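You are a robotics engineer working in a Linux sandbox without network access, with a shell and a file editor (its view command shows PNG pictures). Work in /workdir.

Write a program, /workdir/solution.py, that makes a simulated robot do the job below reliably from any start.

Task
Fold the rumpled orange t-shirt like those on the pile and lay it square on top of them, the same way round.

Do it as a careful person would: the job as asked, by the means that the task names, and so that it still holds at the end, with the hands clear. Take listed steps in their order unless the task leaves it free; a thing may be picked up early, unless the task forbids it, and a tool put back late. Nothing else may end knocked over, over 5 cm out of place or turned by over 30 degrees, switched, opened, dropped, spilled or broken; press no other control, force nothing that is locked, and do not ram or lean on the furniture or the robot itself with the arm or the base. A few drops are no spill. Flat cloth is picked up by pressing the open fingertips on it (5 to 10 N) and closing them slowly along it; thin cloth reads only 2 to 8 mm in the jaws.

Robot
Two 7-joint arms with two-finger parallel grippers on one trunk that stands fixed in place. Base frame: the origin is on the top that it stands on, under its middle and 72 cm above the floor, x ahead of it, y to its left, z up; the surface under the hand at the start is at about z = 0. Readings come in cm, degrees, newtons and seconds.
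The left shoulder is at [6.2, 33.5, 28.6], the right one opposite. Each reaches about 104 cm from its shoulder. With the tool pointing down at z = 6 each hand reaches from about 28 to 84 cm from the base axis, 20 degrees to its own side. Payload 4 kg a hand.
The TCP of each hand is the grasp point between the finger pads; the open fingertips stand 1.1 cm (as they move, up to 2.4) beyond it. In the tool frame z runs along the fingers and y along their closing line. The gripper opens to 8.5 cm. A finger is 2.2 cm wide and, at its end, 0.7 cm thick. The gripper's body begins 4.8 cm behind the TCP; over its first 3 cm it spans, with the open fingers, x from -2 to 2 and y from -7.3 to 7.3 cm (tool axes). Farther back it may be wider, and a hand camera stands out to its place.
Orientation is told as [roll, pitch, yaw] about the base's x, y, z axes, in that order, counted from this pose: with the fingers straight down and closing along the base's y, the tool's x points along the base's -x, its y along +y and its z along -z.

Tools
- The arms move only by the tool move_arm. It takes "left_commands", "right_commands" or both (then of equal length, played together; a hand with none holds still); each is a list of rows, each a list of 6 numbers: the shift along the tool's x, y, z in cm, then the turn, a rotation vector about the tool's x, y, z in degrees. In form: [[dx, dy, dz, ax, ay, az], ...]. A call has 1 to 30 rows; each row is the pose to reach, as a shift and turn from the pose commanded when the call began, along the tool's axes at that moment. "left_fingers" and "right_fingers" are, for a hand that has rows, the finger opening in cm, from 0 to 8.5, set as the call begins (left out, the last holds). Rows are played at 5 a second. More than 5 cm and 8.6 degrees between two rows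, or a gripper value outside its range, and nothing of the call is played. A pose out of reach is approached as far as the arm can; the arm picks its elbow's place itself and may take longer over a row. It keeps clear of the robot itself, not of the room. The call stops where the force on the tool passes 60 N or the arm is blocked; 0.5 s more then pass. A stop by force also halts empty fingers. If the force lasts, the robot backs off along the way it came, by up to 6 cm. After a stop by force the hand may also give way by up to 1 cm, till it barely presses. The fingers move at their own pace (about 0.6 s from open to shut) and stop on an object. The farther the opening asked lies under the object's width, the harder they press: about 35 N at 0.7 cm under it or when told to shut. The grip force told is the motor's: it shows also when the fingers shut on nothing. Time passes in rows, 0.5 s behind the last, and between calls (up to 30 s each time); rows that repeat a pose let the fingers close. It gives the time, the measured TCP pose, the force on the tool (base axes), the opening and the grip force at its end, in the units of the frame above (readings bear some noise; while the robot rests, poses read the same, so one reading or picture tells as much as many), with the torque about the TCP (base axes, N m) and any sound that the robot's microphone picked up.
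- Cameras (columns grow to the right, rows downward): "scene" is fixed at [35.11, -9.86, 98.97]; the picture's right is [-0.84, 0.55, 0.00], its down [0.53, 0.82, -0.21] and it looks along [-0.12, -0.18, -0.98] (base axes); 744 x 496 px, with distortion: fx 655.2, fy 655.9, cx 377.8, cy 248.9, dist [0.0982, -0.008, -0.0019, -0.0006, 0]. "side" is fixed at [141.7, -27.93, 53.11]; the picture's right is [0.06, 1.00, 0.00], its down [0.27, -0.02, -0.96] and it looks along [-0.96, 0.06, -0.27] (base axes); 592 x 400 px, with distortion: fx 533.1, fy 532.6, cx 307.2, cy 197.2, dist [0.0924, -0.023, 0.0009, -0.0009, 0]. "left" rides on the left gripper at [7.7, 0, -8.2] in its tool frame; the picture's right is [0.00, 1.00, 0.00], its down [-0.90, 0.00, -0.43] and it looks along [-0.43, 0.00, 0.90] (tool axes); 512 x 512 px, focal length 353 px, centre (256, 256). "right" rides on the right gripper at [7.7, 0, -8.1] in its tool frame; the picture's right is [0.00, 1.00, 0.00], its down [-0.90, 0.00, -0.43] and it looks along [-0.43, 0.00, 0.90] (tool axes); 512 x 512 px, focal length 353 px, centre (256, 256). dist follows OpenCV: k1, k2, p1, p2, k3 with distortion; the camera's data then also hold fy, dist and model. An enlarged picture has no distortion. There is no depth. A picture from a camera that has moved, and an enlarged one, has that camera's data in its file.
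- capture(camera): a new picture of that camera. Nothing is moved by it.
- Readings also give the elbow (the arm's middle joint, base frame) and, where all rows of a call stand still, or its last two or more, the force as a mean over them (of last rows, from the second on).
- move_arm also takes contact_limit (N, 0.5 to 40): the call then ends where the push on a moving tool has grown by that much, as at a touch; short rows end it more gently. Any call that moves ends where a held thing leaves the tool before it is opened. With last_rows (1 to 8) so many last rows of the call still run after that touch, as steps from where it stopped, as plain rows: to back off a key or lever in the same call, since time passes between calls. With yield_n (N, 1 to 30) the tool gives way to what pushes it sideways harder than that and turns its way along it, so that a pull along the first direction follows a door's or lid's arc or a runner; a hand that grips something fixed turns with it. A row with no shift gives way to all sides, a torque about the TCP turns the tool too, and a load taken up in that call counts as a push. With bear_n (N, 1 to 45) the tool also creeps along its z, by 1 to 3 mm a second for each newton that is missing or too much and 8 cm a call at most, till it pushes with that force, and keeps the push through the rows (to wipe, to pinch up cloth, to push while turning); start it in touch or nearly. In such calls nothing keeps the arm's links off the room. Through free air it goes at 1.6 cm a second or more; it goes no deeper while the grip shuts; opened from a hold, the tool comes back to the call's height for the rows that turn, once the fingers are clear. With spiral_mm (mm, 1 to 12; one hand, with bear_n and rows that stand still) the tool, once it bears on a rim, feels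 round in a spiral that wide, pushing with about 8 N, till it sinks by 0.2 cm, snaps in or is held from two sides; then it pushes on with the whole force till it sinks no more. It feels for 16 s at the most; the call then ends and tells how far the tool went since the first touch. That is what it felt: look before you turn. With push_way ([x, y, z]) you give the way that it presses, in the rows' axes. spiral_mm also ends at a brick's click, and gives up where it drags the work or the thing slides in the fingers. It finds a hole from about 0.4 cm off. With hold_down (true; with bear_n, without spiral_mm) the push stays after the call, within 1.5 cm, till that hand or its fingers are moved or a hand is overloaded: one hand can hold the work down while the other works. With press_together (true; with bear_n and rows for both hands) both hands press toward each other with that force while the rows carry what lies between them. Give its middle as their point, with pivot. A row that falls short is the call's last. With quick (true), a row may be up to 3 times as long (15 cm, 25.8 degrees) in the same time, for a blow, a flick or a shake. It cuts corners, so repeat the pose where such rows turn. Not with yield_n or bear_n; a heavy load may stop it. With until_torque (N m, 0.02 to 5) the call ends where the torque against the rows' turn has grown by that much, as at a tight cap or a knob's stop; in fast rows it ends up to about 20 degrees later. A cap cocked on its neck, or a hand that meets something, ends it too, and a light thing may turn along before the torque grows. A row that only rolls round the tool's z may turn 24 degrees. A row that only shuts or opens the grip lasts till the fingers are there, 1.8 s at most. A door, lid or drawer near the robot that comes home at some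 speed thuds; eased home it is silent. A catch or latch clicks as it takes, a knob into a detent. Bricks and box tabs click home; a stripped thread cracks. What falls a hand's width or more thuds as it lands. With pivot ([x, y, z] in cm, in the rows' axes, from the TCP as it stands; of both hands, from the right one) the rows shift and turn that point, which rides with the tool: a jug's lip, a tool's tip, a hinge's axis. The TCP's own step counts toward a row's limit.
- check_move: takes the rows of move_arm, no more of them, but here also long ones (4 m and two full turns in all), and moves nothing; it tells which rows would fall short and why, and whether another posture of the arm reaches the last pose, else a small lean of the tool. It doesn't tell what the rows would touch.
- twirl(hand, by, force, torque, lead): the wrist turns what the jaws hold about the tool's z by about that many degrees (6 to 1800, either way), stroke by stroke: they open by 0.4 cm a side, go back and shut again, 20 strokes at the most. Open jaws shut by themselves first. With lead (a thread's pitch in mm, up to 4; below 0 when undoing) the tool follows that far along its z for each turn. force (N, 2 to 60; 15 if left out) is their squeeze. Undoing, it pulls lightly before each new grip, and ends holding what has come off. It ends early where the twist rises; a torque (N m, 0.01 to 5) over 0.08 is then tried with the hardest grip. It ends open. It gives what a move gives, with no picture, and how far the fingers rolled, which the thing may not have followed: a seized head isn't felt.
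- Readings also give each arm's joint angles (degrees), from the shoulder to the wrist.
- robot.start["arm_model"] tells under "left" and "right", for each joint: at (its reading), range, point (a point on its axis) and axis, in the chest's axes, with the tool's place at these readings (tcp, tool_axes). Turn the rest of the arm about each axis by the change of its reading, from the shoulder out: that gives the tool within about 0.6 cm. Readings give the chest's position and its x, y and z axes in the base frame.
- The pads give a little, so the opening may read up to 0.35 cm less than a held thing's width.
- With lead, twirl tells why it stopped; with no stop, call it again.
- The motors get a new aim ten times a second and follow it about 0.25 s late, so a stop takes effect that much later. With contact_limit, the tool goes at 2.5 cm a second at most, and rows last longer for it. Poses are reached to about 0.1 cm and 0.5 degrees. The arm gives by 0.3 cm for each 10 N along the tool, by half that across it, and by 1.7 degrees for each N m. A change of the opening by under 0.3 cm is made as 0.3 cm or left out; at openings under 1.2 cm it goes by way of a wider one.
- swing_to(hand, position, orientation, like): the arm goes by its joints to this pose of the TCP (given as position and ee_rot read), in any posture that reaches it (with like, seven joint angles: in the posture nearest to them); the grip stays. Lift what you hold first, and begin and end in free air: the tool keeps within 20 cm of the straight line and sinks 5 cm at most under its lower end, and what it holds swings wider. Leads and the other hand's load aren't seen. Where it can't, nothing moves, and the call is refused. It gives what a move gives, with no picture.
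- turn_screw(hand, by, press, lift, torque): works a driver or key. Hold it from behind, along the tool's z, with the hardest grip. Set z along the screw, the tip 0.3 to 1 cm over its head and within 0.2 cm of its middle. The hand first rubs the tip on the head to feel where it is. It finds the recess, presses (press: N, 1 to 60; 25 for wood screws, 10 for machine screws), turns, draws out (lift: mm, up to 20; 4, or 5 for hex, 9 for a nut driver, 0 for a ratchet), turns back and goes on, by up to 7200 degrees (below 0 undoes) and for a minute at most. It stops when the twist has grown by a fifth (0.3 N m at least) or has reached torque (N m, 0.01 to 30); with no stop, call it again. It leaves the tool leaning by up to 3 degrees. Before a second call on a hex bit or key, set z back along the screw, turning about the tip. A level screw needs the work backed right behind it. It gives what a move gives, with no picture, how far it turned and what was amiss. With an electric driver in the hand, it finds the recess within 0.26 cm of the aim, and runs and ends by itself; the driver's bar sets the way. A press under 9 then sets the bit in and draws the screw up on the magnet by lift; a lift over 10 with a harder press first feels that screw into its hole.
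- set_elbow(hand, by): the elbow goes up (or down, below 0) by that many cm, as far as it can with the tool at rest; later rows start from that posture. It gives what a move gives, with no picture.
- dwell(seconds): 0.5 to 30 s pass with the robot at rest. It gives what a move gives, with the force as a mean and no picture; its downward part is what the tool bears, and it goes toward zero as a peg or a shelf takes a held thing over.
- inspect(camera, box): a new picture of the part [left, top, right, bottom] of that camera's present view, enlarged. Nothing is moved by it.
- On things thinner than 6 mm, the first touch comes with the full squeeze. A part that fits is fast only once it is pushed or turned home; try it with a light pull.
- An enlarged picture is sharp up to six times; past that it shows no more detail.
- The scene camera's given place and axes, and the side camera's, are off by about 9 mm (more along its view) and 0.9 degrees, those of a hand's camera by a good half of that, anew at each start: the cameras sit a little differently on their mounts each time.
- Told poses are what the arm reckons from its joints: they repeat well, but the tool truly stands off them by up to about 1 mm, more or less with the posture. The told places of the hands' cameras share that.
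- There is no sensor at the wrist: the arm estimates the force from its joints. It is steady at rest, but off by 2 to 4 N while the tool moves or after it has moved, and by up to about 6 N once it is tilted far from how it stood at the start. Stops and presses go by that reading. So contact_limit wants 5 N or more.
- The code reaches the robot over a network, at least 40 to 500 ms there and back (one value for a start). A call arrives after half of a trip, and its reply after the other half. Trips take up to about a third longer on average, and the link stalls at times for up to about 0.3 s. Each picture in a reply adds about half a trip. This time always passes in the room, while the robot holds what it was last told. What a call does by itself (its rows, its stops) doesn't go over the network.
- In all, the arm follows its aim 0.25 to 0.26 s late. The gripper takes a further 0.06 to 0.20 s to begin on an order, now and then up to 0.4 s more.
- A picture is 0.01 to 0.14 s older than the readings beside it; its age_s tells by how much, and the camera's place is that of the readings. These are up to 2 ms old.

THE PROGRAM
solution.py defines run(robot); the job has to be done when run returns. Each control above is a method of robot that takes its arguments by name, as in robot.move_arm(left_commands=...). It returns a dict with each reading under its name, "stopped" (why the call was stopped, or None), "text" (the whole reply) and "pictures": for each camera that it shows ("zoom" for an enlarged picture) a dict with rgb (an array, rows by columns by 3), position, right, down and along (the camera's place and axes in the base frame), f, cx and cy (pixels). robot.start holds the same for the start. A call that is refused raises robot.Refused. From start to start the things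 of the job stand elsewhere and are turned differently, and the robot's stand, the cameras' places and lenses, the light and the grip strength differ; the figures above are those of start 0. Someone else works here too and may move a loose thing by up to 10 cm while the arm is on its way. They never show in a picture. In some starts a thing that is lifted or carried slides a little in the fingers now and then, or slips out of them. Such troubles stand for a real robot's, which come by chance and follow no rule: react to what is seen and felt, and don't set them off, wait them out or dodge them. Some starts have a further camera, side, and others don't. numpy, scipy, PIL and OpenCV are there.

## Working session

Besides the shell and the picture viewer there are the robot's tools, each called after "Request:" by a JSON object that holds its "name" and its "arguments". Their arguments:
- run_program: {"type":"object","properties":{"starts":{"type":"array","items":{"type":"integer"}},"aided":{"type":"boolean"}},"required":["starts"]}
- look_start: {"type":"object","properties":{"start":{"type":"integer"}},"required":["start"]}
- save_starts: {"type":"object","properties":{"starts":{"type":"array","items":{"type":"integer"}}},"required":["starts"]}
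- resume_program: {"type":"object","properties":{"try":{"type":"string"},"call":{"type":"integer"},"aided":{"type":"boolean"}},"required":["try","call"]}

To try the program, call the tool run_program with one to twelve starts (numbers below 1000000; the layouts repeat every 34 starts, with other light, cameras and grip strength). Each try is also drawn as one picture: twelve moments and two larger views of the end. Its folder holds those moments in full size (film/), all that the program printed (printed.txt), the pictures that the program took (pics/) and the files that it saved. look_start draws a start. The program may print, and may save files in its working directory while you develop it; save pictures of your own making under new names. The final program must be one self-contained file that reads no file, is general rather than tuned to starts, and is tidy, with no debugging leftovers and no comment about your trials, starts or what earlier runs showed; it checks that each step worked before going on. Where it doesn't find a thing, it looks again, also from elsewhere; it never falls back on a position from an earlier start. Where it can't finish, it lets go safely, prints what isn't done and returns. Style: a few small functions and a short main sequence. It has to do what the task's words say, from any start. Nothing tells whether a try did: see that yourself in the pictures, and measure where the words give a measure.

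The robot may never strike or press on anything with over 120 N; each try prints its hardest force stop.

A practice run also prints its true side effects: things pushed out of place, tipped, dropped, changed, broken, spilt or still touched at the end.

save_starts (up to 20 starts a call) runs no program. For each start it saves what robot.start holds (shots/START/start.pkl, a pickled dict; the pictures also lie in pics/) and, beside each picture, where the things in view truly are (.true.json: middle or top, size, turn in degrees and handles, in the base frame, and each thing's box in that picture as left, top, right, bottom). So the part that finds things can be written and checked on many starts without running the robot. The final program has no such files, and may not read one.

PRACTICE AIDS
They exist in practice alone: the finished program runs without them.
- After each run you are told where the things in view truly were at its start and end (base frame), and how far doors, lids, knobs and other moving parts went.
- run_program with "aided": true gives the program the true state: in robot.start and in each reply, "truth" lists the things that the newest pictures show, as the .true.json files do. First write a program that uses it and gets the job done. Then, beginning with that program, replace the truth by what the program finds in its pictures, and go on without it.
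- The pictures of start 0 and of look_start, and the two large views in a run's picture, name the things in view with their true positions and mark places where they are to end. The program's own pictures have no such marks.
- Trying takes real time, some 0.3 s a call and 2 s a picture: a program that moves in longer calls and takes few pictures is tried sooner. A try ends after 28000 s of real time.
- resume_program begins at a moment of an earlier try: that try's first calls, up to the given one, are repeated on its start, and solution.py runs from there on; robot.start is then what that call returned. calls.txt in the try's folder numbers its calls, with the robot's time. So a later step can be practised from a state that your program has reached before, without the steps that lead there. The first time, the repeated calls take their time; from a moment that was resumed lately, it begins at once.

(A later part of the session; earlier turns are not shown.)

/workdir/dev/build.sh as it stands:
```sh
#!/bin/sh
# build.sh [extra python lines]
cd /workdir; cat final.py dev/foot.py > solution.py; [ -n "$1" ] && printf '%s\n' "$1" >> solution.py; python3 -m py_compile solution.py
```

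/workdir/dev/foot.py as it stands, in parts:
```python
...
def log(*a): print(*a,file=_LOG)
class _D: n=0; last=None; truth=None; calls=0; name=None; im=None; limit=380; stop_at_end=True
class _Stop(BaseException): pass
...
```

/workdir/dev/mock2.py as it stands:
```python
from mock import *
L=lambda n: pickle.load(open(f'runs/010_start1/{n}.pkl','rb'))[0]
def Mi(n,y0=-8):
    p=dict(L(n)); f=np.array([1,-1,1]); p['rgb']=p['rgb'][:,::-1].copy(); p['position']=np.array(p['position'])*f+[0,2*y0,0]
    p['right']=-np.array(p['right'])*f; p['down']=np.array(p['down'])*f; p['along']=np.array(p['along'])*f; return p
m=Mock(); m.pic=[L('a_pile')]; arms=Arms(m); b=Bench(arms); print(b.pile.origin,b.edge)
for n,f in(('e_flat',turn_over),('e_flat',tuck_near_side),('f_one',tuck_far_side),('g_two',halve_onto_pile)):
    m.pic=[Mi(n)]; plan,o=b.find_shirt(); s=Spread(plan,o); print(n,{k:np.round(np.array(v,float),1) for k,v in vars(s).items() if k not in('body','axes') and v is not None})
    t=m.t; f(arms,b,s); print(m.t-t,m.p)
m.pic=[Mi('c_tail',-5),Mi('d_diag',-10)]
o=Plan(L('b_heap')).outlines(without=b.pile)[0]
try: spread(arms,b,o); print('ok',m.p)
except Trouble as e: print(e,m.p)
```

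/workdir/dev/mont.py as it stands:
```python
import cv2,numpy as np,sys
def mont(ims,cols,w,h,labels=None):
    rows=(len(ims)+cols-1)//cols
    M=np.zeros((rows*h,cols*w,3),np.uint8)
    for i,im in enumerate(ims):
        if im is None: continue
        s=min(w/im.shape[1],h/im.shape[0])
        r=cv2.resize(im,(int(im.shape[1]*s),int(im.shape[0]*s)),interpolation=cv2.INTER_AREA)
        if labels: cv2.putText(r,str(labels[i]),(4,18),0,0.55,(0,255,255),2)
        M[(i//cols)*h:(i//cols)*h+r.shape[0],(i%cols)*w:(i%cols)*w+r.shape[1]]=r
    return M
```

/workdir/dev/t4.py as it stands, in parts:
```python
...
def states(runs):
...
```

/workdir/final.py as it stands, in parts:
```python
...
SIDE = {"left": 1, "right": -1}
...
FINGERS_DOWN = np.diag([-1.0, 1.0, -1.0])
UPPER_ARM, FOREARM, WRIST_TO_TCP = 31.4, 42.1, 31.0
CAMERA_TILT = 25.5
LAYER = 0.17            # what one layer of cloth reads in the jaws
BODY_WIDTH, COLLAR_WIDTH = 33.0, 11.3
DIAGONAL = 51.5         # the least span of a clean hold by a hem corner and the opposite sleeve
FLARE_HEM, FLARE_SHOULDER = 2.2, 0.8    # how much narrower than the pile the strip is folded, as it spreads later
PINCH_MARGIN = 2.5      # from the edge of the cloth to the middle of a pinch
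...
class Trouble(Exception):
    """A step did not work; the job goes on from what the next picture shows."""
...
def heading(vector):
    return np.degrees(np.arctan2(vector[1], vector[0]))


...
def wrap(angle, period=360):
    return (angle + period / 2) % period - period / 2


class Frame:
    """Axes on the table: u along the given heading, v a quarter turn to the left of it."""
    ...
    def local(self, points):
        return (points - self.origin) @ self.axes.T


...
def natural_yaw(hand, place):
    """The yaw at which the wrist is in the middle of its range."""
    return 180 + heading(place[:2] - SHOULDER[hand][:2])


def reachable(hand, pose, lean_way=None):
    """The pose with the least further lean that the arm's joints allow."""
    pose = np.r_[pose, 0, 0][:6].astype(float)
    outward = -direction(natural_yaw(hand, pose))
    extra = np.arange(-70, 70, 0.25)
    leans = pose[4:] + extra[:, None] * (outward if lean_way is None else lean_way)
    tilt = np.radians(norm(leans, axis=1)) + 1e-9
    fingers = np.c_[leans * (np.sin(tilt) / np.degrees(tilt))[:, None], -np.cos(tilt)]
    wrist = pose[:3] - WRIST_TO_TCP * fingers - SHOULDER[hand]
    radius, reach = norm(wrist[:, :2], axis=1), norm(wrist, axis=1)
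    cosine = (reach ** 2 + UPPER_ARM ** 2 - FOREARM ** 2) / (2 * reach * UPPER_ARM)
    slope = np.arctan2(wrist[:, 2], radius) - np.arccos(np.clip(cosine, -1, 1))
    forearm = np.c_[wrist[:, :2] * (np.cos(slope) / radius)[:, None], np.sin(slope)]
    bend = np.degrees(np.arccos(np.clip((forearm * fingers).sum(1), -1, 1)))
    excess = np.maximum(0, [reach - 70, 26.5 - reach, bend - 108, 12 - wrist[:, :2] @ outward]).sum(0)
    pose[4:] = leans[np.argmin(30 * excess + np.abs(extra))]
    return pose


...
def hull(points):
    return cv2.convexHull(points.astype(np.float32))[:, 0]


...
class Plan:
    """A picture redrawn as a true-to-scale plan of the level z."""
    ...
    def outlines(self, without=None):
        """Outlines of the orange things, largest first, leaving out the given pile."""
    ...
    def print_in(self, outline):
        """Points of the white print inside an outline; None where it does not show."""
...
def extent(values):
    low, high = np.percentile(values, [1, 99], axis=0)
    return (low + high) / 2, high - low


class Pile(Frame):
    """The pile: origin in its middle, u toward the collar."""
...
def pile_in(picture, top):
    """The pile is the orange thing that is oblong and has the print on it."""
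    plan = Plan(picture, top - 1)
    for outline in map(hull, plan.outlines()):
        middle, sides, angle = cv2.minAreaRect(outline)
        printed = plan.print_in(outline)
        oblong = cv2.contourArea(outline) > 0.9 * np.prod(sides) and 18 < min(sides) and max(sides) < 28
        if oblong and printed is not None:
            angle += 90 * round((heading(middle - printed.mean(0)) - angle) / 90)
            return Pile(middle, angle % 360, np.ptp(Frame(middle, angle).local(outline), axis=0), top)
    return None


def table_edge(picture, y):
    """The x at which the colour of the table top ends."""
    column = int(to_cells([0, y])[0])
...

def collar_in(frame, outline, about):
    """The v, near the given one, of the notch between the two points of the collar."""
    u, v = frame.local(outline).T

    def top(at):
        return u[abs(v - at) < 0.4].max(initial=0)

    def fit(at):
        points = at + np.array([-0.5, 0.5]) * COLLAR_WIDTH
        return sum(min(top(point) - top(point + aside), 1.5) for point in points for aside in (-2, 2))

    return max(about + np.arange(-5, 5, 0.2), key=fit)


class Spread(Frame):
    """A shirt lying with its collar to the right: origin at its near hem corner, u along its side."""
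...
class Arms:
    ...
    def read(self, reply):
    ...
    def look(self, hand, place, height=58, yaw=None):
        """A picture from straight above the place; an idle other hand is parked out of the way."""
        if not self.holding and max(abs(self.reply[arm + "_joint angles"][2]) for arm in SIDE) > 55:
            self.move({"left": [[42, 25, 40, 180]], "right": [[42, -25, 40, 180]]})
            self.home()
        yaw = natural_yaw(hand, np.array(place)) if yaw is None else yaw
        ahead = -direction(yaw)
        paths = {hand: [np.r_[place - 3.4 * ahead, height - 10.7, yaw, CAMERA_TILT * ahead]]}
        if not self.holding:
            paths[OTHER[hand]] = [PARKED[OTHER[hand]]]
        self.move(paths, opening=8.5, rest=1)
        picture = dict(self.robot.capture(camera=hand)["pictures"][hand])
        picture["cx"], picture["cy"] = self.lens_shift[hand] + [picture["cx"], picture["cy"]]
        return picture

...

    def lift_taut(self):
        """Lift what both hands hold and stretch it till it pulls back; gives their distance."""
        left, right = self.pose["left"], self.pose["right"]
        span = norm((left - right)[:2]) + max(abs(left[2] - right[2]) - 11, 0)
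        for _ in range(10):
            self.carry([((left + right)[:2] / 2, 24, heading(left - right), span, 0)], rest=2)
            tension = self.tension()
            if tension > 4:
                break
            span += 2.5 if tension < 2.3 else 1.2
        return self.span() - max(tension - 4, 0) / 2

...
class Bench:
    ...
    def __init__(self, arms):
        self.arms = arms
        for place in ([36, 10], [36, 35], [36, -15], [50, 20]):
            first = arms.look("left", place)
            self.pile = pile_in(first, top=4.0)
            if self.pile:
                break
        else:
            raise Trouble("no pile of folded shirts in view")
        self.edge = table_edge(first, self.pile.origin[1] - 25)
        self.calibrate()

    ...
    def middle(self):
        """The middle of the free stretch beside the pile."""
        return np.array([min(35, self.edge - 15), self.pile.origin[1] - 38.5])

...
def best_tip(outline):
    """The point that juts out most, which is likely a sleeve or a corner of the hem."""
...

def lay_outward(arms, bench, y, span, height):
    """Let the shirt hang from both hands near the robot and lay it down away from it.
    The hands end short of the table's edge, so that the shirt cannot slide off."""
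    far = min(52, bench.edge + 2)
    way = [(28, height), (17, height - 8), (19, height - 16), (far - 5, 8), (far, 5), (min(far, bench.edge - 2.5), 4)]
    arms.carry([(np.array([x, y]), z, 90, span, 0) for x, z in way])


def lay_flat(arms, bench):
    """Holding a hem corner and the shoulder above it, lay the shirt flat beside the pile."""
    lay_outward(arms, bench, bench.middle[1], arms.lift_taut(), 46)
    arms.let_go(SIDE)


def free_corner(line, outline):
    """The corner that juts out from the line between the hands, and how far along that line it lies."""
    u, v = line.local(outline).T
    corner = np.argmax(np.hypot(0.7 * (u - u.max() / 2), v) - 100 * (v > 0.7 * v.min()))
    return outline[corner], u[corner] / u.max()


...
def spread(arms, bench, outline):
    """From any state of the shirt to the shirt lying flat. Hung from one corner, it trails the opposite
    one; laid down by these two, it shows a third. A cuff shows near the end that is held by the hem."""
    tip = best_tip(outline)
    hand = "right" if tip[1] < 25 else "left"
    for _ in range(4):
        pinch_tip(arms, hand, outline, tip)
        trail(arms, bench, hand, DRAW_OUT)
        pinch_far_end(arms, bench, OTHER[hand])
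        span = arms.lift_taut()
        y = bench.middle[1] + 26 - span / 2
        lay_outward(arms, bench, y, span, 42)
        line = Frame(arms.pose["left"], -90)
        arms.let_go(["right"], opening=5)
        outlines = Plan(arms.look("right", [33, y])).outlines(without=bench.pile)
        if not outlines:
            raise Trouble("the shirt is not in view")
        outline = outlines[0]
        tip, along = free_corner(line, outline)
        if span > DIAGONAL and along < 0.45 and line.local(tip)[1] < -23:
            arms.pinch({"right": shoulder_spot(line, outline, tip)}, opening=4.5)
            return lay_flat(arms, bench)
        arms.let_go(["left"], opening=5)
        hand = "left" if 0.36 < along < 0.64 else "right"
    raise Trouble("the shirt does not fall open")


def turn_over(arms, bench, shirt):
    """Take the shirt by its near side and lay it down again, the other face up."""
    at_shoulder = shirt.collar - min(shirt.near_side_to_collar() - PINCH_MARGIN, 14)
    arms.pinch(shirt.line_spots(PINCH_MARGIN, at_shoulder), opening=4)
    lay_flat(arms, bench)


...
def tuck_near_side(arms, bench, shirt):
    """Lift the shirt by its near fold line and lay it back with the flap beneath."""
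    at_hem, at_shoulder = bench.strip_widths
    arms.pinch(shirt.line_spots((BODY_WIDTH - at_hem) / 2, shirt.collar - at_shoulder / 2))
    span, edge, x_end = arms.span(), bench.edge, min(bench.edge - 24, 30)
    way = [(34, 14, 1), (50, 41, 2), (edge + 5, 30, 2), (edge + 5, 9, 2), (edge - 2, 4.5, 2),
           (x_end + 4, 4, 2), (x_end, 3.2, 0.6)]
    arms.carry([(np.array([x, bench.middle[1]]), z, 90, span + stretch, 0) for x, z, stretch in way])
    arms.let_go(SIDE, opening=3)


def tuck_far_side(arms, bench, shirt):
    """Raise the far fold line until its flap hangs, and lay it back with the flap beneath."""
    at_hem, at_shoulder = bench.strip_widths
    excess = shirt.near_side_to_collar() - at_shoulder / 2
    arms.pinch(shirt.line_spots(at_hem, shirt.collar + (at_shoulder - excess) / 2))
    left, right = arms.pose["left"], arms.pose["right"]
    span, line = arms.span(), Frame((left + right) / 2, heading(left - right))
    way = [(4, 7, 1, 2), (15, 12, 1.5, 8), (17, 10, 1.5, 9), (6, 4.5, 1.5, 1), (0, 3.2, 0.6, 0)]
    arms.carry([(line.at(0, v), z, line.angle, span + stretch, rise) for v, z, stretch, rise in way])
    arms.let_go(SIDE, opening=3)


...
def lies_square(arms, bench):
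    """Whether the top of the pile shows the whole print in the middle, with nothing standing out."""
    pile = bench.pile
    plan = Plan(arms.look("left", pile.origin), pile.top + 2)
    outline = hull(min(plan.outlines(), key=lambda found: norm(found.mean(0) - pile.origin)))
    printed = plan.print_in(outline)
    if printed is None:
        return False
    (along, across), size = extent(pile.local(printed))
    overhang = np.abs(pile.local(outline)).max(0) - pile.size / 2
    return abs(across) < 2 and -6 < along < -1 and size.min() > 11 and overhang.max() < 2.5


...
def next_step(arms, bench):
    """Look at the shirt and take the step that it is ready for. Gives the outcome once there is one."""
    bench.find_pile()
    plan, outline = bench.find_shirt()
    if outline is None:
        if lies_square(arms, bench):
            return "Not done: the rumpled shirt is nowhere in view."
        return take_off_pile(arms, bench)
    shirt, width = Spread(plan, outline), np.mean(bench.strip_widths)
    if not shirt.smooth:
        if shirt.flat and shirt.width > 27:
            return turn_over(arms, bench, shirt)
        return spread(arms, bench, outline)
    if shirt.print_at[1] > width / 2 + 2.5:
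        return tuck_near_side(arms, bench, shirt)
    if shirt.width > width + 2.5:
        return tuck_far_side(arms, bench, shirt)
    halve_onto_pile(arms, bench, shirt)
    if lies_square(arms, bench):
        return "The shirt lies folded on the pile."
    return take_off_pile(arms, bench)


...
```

View /workdir/dev/v.png

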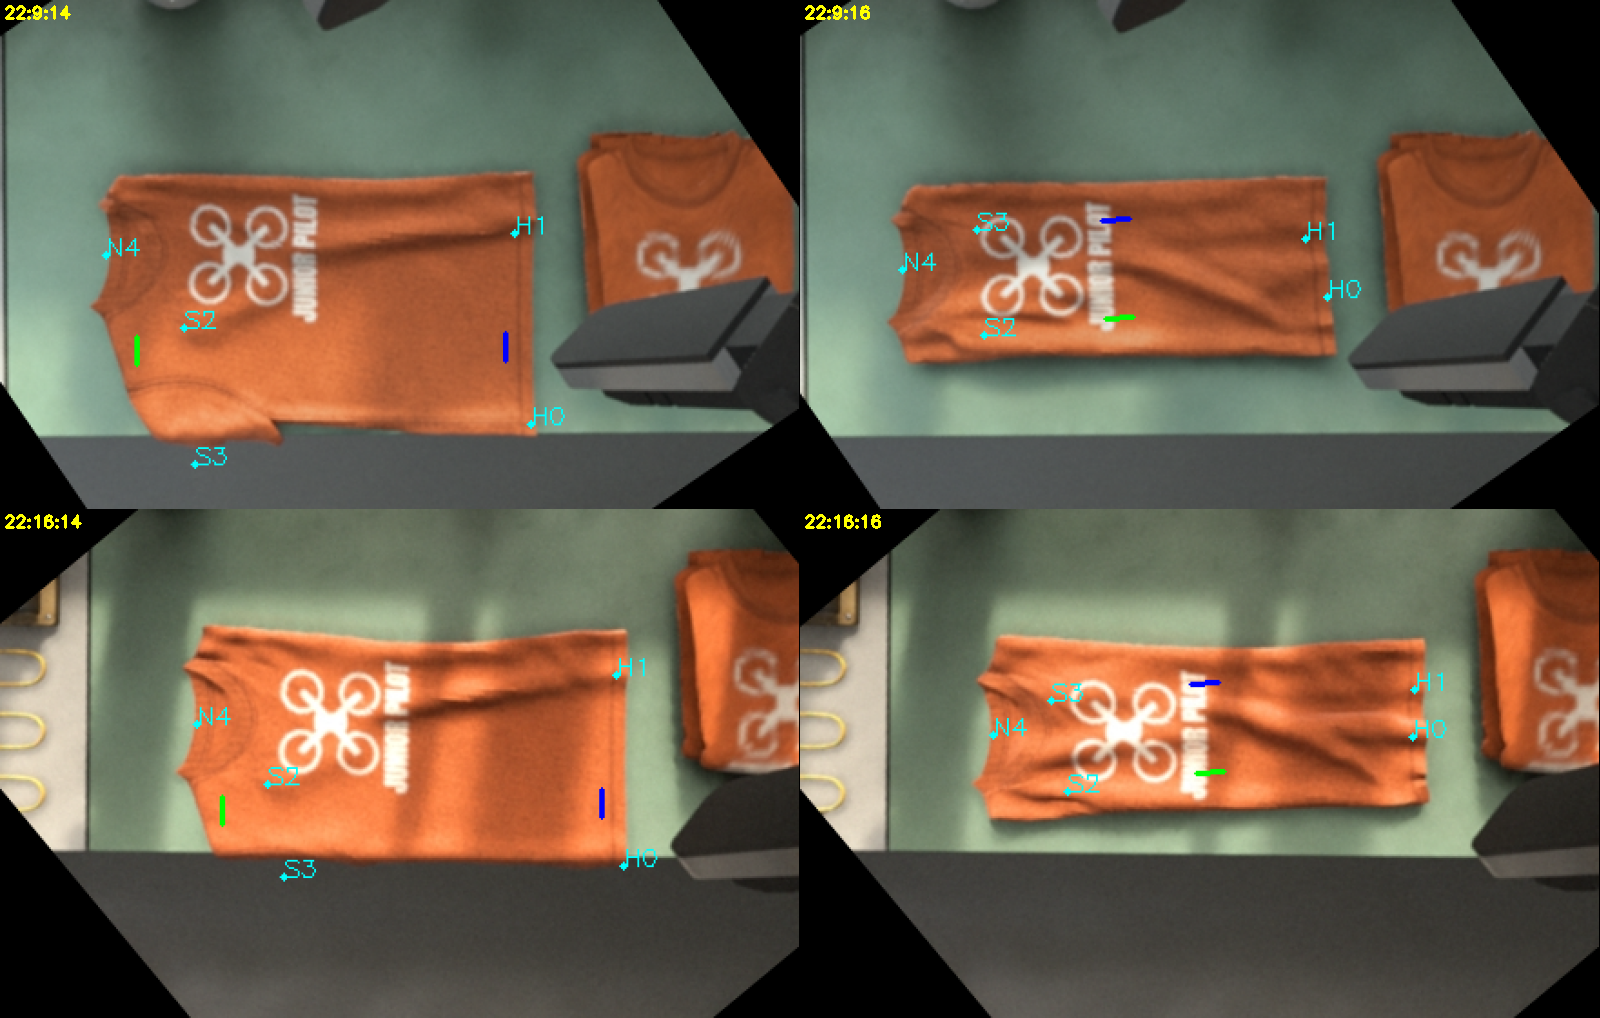

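View /workdir/dev/v1.png

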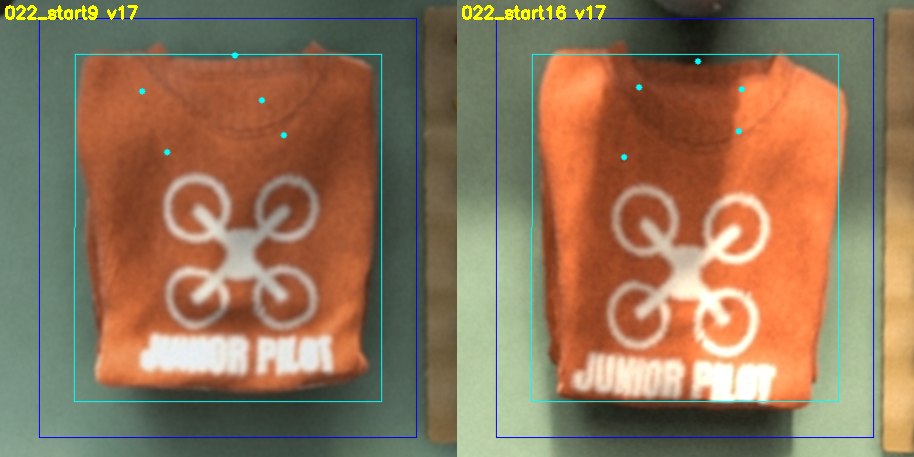

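```bash
cd /workdir && cp final.py dev/final_022.py && python3 - <<'EOF'
s=open('final.py').read()
def rep(a,b):
    global s
    assert s.count(a)==1,(s.count(a),a)
    s=s.replace(a,b)
rep("UPPER_ARM, FOREARM, WRIST_TO_TCP = 31.4, 42.1, 31.0\n","UPPER_ARM, FOREARM, WRIST_TO_TCP = 42.1, 31.4, 31.0\nELBOW_ROOM = 13.0       # how far the elbow may go behind the shoulder, clear of the wall\n")
rep("cosine = (reach ** 2 + UPPER_ARM ** 2 - FOREARM ** 2) / (2 * reach * UPPER_ARM)","cosine = (reach ** 2 + FOREARM ** 2 - UPPER_ARM ** 2) / (2 * reach * FOREARM)")
rep("""    excess = np.maximum(0, [reach - 70, 26.5 - reach, bend - 108, 12 - wrist[:, :2] @ outward]).sum(0)
""","""    behind = FOREARM * np.cos(slope) - wrist[:, 0] - ELBOW_ROOM
    excess = np.maximum(0, [reach - 70, 26.5 - reach, bend - 108, 12 - wrist[:, :2] @ outward, behind]).sum(0)
""")
rep("FLARE_HEM, FLARE_SHOULDER = 2.2, 0.8 ","FLARE_HEM, FLARE_SHOULDER = 1.0, 0.3 ")
rep("""        yaw = natural_yaw(hand, np.array(place)) if yaw is None else yaw
""","""        if yaw is None:
            aside = np.degrees(np.arccos(np.clip((place[0] - 24.5) / 16.7, 0, 1)))
            yaw = 180 - SIDE[hand] * max(SIDE[hand] * (180 - natural_yaw(hand, np.array(place))), aside)
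""")
rep("""def collar_in(frame""",'''def is_cuff(outline, tip):
    """Whether the outline bends a cuff's width from the tip; from a corner of the hem it runs on straight."""
    corners = cv2.approxPolyDP(outline.astype(np.float32), 0.8, True)[:, 0]
    edges = heading((np.roll(corners, -1, axis=0) - corners).T)
    bends = abs(wrap(edges - np.roll(edges, 1)))
    return ((abs(norm(corners - tip, axis=1) - CUFF_WIDTH) < 1.8) & (bends > 25)).any()


def collar_in(frame''')
rep("BODY_WIDTH, COLLAR_WIDTH = 33.0, 11.3","BODY_WIDTH, COLLAR_WIDTH, CUFF_WIDTH, PRINT_WIDTH = 33.0, 11.3, 10.2, 13.0")
rep("""        printed = plan.print_in(outline)
        self.print_at, self.print_size = (np.array([0, 16]), np.zeros(2)) if printed is None else extent(self.local(printed))
        self.collar = collar_in(self, outline, self.print_at[1])
        self.smooth = (self.waver < 0.6 and 44.5 < self.length < 50 and 28.3 < self.print_at[0] < 33.5
                       and self.print_size.min() > 11.5)
""","""        printed = plan.print_in(outline)
        if printed is None:
            self.collar = collar_in(self, outline, BODY_WIDTH / 2)
            return
        self.print_at, self.print_size = extent(self.local(printed))
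        centre = self.print_at[1] + max(PRINT_WIDTH - self.print_size[1], 0) / 2
        self.collar, self.tucked = collar_in(self, outline, centre), centre < 13
        self.smooth = (self.waver < 0.6 and 44.5 < self.length < 50 and 28.3 < self.print_at[0] < 33.5
                       and (self.print_size > [11.5, 11.5 if self.tucked else 8]).all())
""")
rep('''    def lift_taut(self):
        """Lift what both hands hold and stretch it till it pulls back; gives their distance."""
''','''    def lift_taut(self, most):
        """Lift what both hands hold and stretch it till it pulls back; gives their distance."""
''')
rep("""            if tension > 4:
                break
            span += 2.5 if tension < 2.3 else 1.2
""","""            if tension > 4 or span >= most:
                break
            span = min(span + (2.5 if tension < 2.3 else 1.2), most)
""")
rep('''def lay_outward(arms, bench, y, span, height):
    """Let the shirt hang from both hands near the robot and lay it down away from it.
    The hands end short of the table's edge, so that the shirt cannot slide off."""
    far = min(52, bench.edge + 2)
    way = [(28, height), (17, height - 8), (19, height - 16), (far - 5, 8), (far, 5), (min(far, bench.edge - 2.5), 4)]
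''','''def lay_outward(arms, bench, y, span, height, settle=0):
    """Let the shirt hang from both hands near the robot, settle for some rows, and lay it down away from it.
    The hands end short of the table's edge, so that the shirt cannot slide off."""
    far = min(52, bench.edge + 2)
    way = [(28, height), *[(17, height - 8)] * (1 + settle), (19, height - 16),
           (far - 5, 8), (far, 5), (min(far, bench.edge - 2.5), 4)]
''')
rep("lay_outward(arms, bench, bench.middle[1], arms.lift_taut(), 46)","lay_outward(arms, bench, bench.middle[1], arms.lift_taut(most=43), 46, settle=7)")
rep('''    tip = best_tip(outline)
    hand = "right" if tip[1] < 25 else "left"
    for _ in range(4):
        pinch_tip''','''    tip = best_tip(outline)
    for _ in range(4):
        hand = "right" if tip[1] < (25 if is_cuff(outline, tip) else -15) else "left"
        pinch_tip''')
rep("span = arms.lift_taut()","span = arms.lift_taut(most=58)")
rep("""        if span > DIAGONAL and along < 0.45 and line.local(tip)[1] < -23:""","""        if span > DIAGONAL and is_cuff(outline, tip) and along < 0.5 and line.local(tip)[1] < -22:""")
rep("""        hand = "left" if 0.36 < along < 0.64 else "right"
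""","")
rep("(6, 4.5, 1.5, 1), (0, 3.2, 0.6, 0)]","(6, 4.5, 1.5, 1), (-1.2, 3.2, 0.6, 0)]")
rep("min(bench.edge - 24, 30)","min(bench.edge - 25, 30)")
rep("""    outline = hull(min(plan.outlines(), key=lambda found: norm(found.mean(0) - pile.origin)))
""","""    outlines = plan.outlines()
    if not outlines:
        raise Trouble("the pile is not in view")
    outline = hull(min(outlines, key=lambda found: norm(found.mean(0) - pile.origin)))
""")
rep("""    shirt, width = Spread(plan, outline), np.mean(bench.strip_widths)
    if not shirt.smooth:
        if shirt.flat and shirt.width > 27:
            return turn_over(arms, bench, shirt)
        return spread(arms, bench, outline)
    if shirt.print_at[1] > width / 2 + 2.5:
        return tuck_near_side(arms, bench, shirt)
    if shirt.width > width + 2.5:
""","""    shirt = Spread(plan, outline)
    if not shirt.smooth:
        bench.turns = bench.turns + 1 if shirt.flat and shirt.width > 22 and bench.turns < 3 else 0
        return turn_over(arms, bench, shirt) if bench.turns else spread(arms, bench, outline)
    if not shirt.tucked:
        return tuck_near_side(arms, bench, shirt)
    if shirt.width > np.mean(bench.strip_widths) + 2:
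""")
rep("""        self.arms = arms
        for place""","""        self.arms, self.turns = arms, 0
        for place""")
open('final.py','w').write(s)
EOF
cat > dev/t5.py <<'EOF'
import sys; sys.path.insert(0,'/workdir/dev')
from t4 import *
for name,pic,t,pile,left,span in states(['019','022']):
    o=Plan(pic).outlines(without=pile)[0]; line=Frame(left,-90); tip,al=free_corner(line,o)
    c=np.array(t['own_corners']+[t['neck']])[:,:2]; k=np.argmin(norm(c-tip,axis=1))
    cu=is_cuff(o,tip)
    if cu!=(k>=2): print('WRONG',name)
    if span>51.5 and cu and al<.5 and line.local(tip)[1]<-22: print('go',name,end='; ')
print()
for d in sorted(glob.glob('/workdir/runs/0[12][0-9]_start*')):
    f=[l for l in open(d+'/log.txt')] if glob.glob(d+'/log.txt') else []
    pile=None;last=None
    for l in f:
        if l.startswith('PILE'):
            p=[float(v) for v in re.findall(r'-?[\d.]+',l)]; pile=Pile(p[:2],p[2],np.array(p[3:5]),p[5])
        if l.startswith('LOOK'): last=l.split()[1]
        if l.startswith('STEP spread') and pile and d[-12:].count('022')+d.count('019'):
            pic,t=pickle.load(open(f'{d}/{last}.pkl','rb')); o=Plan(pic).outlines(without=pile)[0]; tip=best_tip(o)
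            c=np.array(t['own_corners']+[t['neck']])[:,:2]; k=np.argmin(norm(c-tip,axis=1))
            print(d[-11:],last,tip,'HHSSN'[k],'%.1f'%norm(c[k]-tip),is_cuff(o,tip))
EOF
python3 dev/t5.py; cd /workdir && PYTHONPATH=dev:. python3 dev/mock2.py 2>&1 | tail -12 | cut -c1-300
```

```text
WRONG 019:0:13
go 019:20:09; go 019:9:10; go 022:0:11; go 022:1:11; go 022:1:17; go 022:16:10; go 022:20:13; go 022:20:19; go 022:5:10; WRONG 022:5:14
go 022:9:10; 
/019_start0 v07 [18.2 -4.4] S 2.1 True
/019_start1 v07 [19.  -1.4] S 2.9 True
/019_start1 v13 [48.6  7. ] S 3.9 False
/019_start1 v16 [28.4  0.2] S 1.0 True
019_start16 v06 [29. -2.] S 2.3 True
019_start20 v07 [ 16.6 -20. ] S 2.0 True
/019_start5 v06 [24.6 -2. ] S 2.5 True
/019_start5 v14 [50.6  4.6] N 5.7 True
/019_start9 v06 [ 24.2 -13.4] S 2.4 True
/022_start0 v07 [18.2 -4.4] S 2.1 True
/022_start0 v17 [34.8 16.6] H 0.6 False
/022_start0 v20 [41. 20.] S 2.1 True
/022_start1 v07 [19.2 -1.4] S 2.7 True
/022_start1 v13 [30.8 14.8] H 0.2 False
022_start16 v06 [29. -2.] S 2.3 True
022_start20 v07 [ 16.4 -20. ] S 2.2 True
022_start20 v15 [50.   0.6] H 0.9 False
/022_start5 v06 [24.6 -2. ] S 2.5 True
/022_start5 v16 [ 52.2 -33.2] S 1.1 True
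/022_start9 v06 [ 24.4 -13.4] S 2.2 True
Traceback (most recent call last):
  File "/workdir/dev/mock2.py", line 1, in <module>
    from mock import *
  File "/workdir/dev/mock.py", line 2, in <module>
    import final as F
  File "/workdir/final.py", line 7, in <module>
    import cv2
ModuleNotFoundError: No module named 'cv2'
```

```bash
cd /workdir && PYTHONPATH=$PYTHONPATH:/workdir python3 dev/mock2.py 2>&1 | tail -12 | cut -c1-330; python3 - <<'EOF'
import sys; sys.path.insert(0,'/workdir')
from final import *
np.set_printoptions(precision=1,suppress=True)
for h,p in [('left',[17,20,38,210]),('left',[17,14,38,210]),('left',[17,-1,38,210]),('left',[17,4,34,180]),('right',[17,-27,38,180]),('right',[17,-43,34,180]),('right',[17,-48,34,180]),('left',[19,14,30,180]),('left',[28,14,46,180]),('left',[35,-32,60,90]),('left',[27,32,31,180]),('right',[16,15,31,180]),('left',[16,23,31,180]),('right',[16,41,31,180]),('right',[16,41,12,180]),('right',[18,-4,2,180]),('right',[18,-4,22,180]),('right',[16,-20,22,180])]:
    print(h,p,reachable(h,np.array(p,float)))
EOF
```

```text
    arms.carry(swing + lay)
    ~~~~~~~~~~^^^^^^^^^^^^^
  File "/workdir/final.py", line 412, in carry
    self.move(paths, **options)
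    ~~~~~~~~~^^^^^^^^^^^^^^^^^^
  File "/workdir/final.py", line 344, in move
    self.read(self.robot.move_arm(**options))
              ~~~~~~~~~~~~~~~~~~~^^^^^^^^^^^
  File "/workdir/dev/mock.py", line 18, in move_arm
    Rs=Rotation.from_rotvec(c[:,3:],degrees=True); assert norm(np.diff(c[:,:3],axis=0),axis=1).max()<=5; assert np.degrees((Rs[:-1].inv()*Rs[1:]).magnitude()).max()<=8.6
                                                                                                                ^^^^^^^^^^^^^^^^^^^^^^^^^^^^^^^^^^^^^^^^^^^^^^^^^^^^^^^^^
AssertionError
left [17, 20, 38, 210] [ 17.   20.   38.  210.  -13.7  16.2]
left [17, 14, 38, 210] [ 17.   14.   38.  210.  -13.3  22.9]
left [17, -1, 38, 210] [ 17.   -1.   38.  210.   -6.   18.6]
left [17, 4, 34, 180] [ 17.    4.   34.  180.  -10.8  28.5]
right [17, -27, 38, 180] [ 17.  -27.   38.  180.  -13.8  -7.5]
right [17, -43, 34, 180] [ 17.  -43.   34.  180.  -12.8  11.6]
right [17, -48, 34, 180] [ 17.  -48.   34.  180.  -12.3  16.7]
left [19, 14, 30, 180] [ 19.   14.   30.  180.   -6.8   9.9]
left [28, 14, 46, 180] [ 28.  14.  46. 180.   0.   0.]
left [35, -32, 60, 90] [ 35.  -32.   60.   90.   20.4 -45.7]
left [27, 32, 31, 180] [ 27.  32.  31. 180.   0.   0.]
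right [16, 15, 31, 180] [ 16.   15.   31.  180.   13.2  63.1]
left [16, 23, 31, 180] [ 16.   23.   31.  180.  -12.9  12.9]
right [16, 41, 31, 180] [ 16.   41.   31.  180.    9.3  69.1]
right [16, 41, 12, 180] [ 16.   41.   12.  180.    6.6  48.8]
right [18, -4, 2, 180] [ 18.  -4.   2. 180.   0.   0.]
right [18, -4, 22, 180] [ 18.   -4.   22.  180.   -2.6  -6.2]
right [16, -20, 22, 180] [ 16.  -20.   22.  180.   -5.3  -6.9]
```

```bash
cd /workdir && python3 - <<'EOF'
s=open('final.py').read()
def rep(a,b):
    global s
    assert s.count(a)==1,(s.count(a),a)
    s=s.replace(a,b)
rep("ELBOW_ROOM = 13.0       # how far the elbow may go behind the shoulder, clear of the wall\n","")
rep("""    behind = FOREARM * np.cos(slope) - wrist[:, 0] - ELBOW_ROOM
""","")
rep("@ outward, behind])","@ outward])")
rep('''    The hands end short of the table's edge, so that the shirt cannot slide off."""
    far = min(52, bench.edge + 2)
    way = [(28, height), *[(17, height - 8)] * (1 + settle), (19, height - 16),
           (far - 5, 8), (far, 5), (min(far, bench.edge - 2.5), 4)]
''','''    The elbows stay clear of the wall, and the hands end short of the edge, so that the shirt cannot slide off."""
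    near = max(17, bench.edge - 34.5)
    way = [(near + 11, height), *[(near, height - 8)] * (1 + settle), (near + 2, height - 16),
           (near + 28, 8), (near + 33, 5), (bench.edge - 2.5, 4)]
''')
rep('arms.look("right", [33, y])','arms.look("right", [bench.middle[0] + 1, y])')
open('final.py','w').write(s)
EOF
PYTHONPATH=$PYTHONPATH:/workdir python3 dev/mock2.py 2>&1 | tail -12 | cut -c1-330
cat > dev/x4.py <<'EOF'
_D.limit=460; _D.stop_at_end=False
_ls2=lies_square
def lies_square(*a):
    _ls2(*a); _D.limit=a[0].reply['clock']+60; _D.ending=True
    return False
_sprd=spread
def spread(*a):
    if getattr(_D,'ending',0): raise _Stop()
    return _sprd(*a)
EOF
dev/build.sh "$(cat dev/x4.py)"
python3 - <<'EOF'
import pickle,glob,json
for s in range(34):
    f=glob.glob(f'/workdir/shots/{s}/**/*scene*.true.json',recursive=True)
    if not f: continue
    t=json.load(open(f[0])); t=t if isinstance(t,list) else t.get('things',t)
    p=[x for x in t if x['name'].startswith('folded')][0]; h=[x for x in t if x['name']=='orange t-shirt'][0]
    print(s,p.get('centre'),p.get('yaw'),[round(v) for v in h['own_corners'][3][:2]],end=' | ')
EOF
```

```text
[26.9 33.3] 48.1
e_flat {'origin': array([24.8, 15.1]), 'angle': np.float64(-94.2), 'flat': np.float64(1.0), 'smooth': np.float64(1.0), 'width': np.float64(25.9), 'length': np.float64(45.3), 'waver': np.float64(0.1), 'print_at': array([30.9, 16.3]), 'print_size': array([13.6, 13.4]), 'collar': np.float64(15.7), 'tucked': np.float64(0.0)}
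30.399999999999988 {'left': array([45.6, 16.3, 16. ]), 'right': array([ 45.6, -26.7,  16. ])}
e_flat {'origin': array([24.8, 15.1]), 'angle': np.float64(-94.2), 'flat': np.float64(1.0), 'smooth': np.float64(1.0), 'width': np.float64(25.9), 'length': np.float64(45.3), 'waver': np.float64(0.1), 'print_at': array([30.9, 16.3]), 'print_size': array([13.6, 13.4]), 'collar': np.float64(15.7), 'tucked': np.float64(0.0)}
21.6 {'left': array([23.1, 14.7, 15.2]), 'right': array([ 23.1, -25.1,  15.2])}
f_one {'origin': array([24.8, 12.5]), 'angle': np.float64(-90.4), 'flat': np.float64(1.0), 'smooth': np.float64(1.0), 'width': np.float64(24.2), 'length': np.float64(45.9), 'waver': np.float64(0.1), 'print_at': array([30.9, 11.1]), 'print_size': array([14.1, 13.2]), 'collar': np.float64(9.9), 'tucked': np.float64(1.0)}
19.0 {'left': array([46.3, 10.2, 15.2]), 'right': array([ 46.6, -31.6,  15.2])}
g_two {'origin': array([25.9, 13. ]), 'angle': np.float64(-91.5), 'flat': np.float64(1.0), 'smooth': np.float64(1.0), 'width': np.float64(20.2), 'length': np.float64(46.8), 'waver': np.float64(0.2), 'print_at': array([31.6, 10.8]), 'print_size': array([14.2, 12.4]), 'collar': np.float64(8.7), 'tucked': np.float64(1.0)}
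21.599999999999994 {'left': array([35.4, 40. , 20. ]), 'right': array([36. , 27.3, 20. ])}
ok {'left': array([45.6, 18.9, 16. ]), 'right': array([ 45.6, -29.2,  16. ])}
0 [37.0, 32.3, 3.1] 91.0 [20, -4] | Traceback (most recent call last):
  File "<stdin>", line 6, in <module>
IndexError: list index out of range
```

Request:
{"name": "run_program", "arguments": {"starts": [0,5,2,7,12,25], "aided": true}}

```text
start 0: the program ran to its end; ended at 458 s after 168 calls; force stops 0; side effects: none; picture: runs/023_start0/film.png
truly, at the start (base frame, cm): orange t-shirt middle [26.2, -14.8, 3.3], its own corners (two of the hem, then the upper outer ends) [[27.3, -9.8, 3.5], [28.9, -11.7, 0.1], [26.7, -18.8, 0.1], [20.3, -4.3, 1.1]], the middle of its top edge [20.0, -16.1, 0.2], 17% lying open; folded orange t-shirt middle [37.0, 32.3, 3.1], turned 91.0 degrees
truly, at the end (base frame, cm): orange t-shirt middle [34.6, 2.5, 2.3], its own corners (two of the hem, then the upper outer ends) [[34.3, -14.5, 0.2], [34.4, -20.9, 0.4], [36.3, -0.6, 0.1], [36.4, 16.5, 4.4]], the middle of its top edge [34.1, 17.4, 0.4], 25% lying open; wiring chart middle [5.1, -70.0, 13.3], turned 90.0 degrees
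dev stop

start 5: the program ran to its end; ended at 318 s after 135 calls; force stops 0; side effects: none; picture: runs/023_start5/film.png
truly, at the start (base frame, cm): orange t-shirt middle [29.7, -14.0, 3.3], its own corners (two of the hem, then the upper outer ends) [[32.2, -9.5, 3.5], [33.2, -11.8, 0.1], [29.0, -18.0, 0.1], [27.1, -2.3, 1.1]], the middle of its top edge [23.4, -13.4, 0.2], 18% lying open
truly, at the end (base frame, cm): orange t-shirt middle [34.6, 1.5, 2.3], its own corners (two of the hem, then the upper outer ends) [[33.9, -10.6, 0.2], [37.5, -18.2, 0.2], [31.8, 13.0, 4.0], [34.5, 13.9, 2.5]], the middle of its top edge [32.8, 15.5, 1.7], 28% lying open
dev stop

start 2: the program ran to its end; ended at 466 s after 192 calls; force stops 0; side effects: club tee is still touched; picture: runs/023_start2/film.png
truly, at the start (base frame, cm): orange t-shirt middle [28.6, -15.0, 3.3], its own corners (two of the hem, then the upper outer ends) [[30.6, -10.3, 3.5], [31.8, -12.4, 0.1], [28.4, -19.1, 0.1], [24.6, -3.7, 1.1]], the middle of its top edge [22.3, -15.3, 0.2], 17% lying open
truly, at the end (base frame, cm): orange t-shirt middle [42.6, -9.8, 0.7], its own corners (two of the hem, then the upper outer ends) [[54.5, 16.9, 0.9], [27.3, 14.9, 0.6], [27.6, -21.0, 0.1], [48.0, -22.6, 0.6]], the middle of its top edge [44.1, -31.7, 0.2], 77% lying open; folded orange t-shirt middle [37.0, 32.3, 3.1], turned 91.0 degrees; folded orange t-shirt middle [36.2, 31.8, 1.0], turned 89.0 degrees; orange motor arm middle [50.5, 56.6, 3.5], turned 90.0 degrees; thumb nut middle [27.5, 50.2, 1.2], turned -90.0 degrees
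Trying again: the shirt does not fall open.
dev stop

start 7: the program ran to its end; ended at 461 s after 169 calls; force stops 0; side effects: club tee is still touched; picture: runs/023_start7/film.png
truly, at the start (base frame, cm): orange t-shirt middle [24.7, -7.2, 3.3], its own corners (two of the hem, then the upper outer ends) [[28.1, -3.3, 3.5], [28.6, -5.8, 0.1], [23.2, -11.0, 0.1], [24.6, 4.8, 1.1]], the middle of its top edge [18.7, -5.3, 0.2], 18% lying open
truly, at the end (base frame, cm): orange t-shirt middle [35.8, 13.2, 3.7], its own corners (two of the hem, then the upper outer ends) [[35.5, 20.3, 0.2], [36.1, 33.9, 16.1], [38.9, 11.0, 0.3], [31.5, -13.2, 1.0]], the middle of its top edge [36.8, 2.6, 0.2], 40% lying open; folded orange t-shirt middle [32.0, 32.3, 3.1], turned 91.0 degrees; folded orange t-shirt middle [31.2, 31.8, 1.0], turned 89.0 degrees; thumb nut middle [22.5, 50.2, 1.2], turned -90.0 degrees; red spacer middle [17.5, 50.2, 2.1], turned 90.0 degrees; arm parts board middle [31.8, 56.2, 1.1], turned 90.0 degrees; thumb nut middle [22.5, 54.2, 1.2], turned -90.0 degrees; orange motor arm middle [33.9, 56.6, 3.5], turned 90.0 degrees; blue motor arm middle [39.7, 56.6, 3.5], turned 90.0 degrees; blue motor arm middle [28.1, 56.6, 3.5], turned 90.0 degrees; red spacer middle [17.5, 54.2, 2.1], turned 90.0 degrees; orange motor arm middle [45.5, 56.6, 3.5], turned 90.0 degrees; thumb nut middle [22.5, 58.2, 1.2], turned -90.0 degrees; red spacer middle [17.5, 58.2, 2.1], turned 90.0 degrees; thumb nut middle [22.5, 62.2, 1.2], turned -90.0 degrees; red spacer middle [17.5, 62.2, 2.1], turned 90.0 degrees
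dev stop

start 12: the program ran to its end; ended at 354 s after 143 calls; force stops 0; side effects: none; picture: runs/023_start12/film.png
truly, at the start (base frame, cm): orange t-shirt middle [23.0, -14.9, 3.3], its own corners (two of the hem, then the upper outer ends) [[26.2, -10.9, 3.5], [26.8, -13.3, 0.1], [21.7, -18.7, 0.1], [22.3, -2.9, 1.1]], the middle of its top edge [16.8, -13.3, 0.2], 17% lying open
truly, at the end (base frame, cm): orange t-shirt middle [32.9, 3.7, 2.4], its own corners (two of the hem, then the upper outer ends) [[31.3, -11.2, 0.6], [36.0, -15.7, 0.2], [32.6, 13.9, 2.3], [33.5, 17.1, 3.6]], the middle of its top edge [35.6, 16.6, 1.4], 28% lying open
dev stop

start 25: the program ran to its end; ended at 466 s after 190 calls; force stops 0; side effects: club tee is still touched; picture: runs/023_start25/film.png
truly, at the start (base frame, cm): orange t-shirt middle [26.1, -16.7, 3.3], its own corners (two of the hem, then the upper outer ends) [[28.1, -12.0, 3.5], [29.3, -14.2, 0.1], [25.9, -20.8, 0.1], [22.2, -5.4, 1.1]], the middle of its top edge [19.8, -16.9, 0.2], 17% lying open
truly, at the end (base frame, cm): orange t-shirt middle [42.8, -8.6, 0.5], its own corners (two of the hem, then the upper outer ends) [[30.2, 16.9, 1.0], [53.8, 15.4, 0.7], [44.5, -21.2, 0.9], [28.9, -18.5, 0.1]], the middle of its top edge [43.5, -30.4, 0.2], 76% lying open; folded orange t-shirt middle [36.2, 31.8, 1.0], turned 89.0 degrees; folded orange t-shirt middle [37.0, 32.3, 3.1], turned 91.0 degrees; arm parts board middle [36.8, 56.2, 1.1], turned 90.0 degrees
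Trying again: the shirt does not fall open.
dev stop
```

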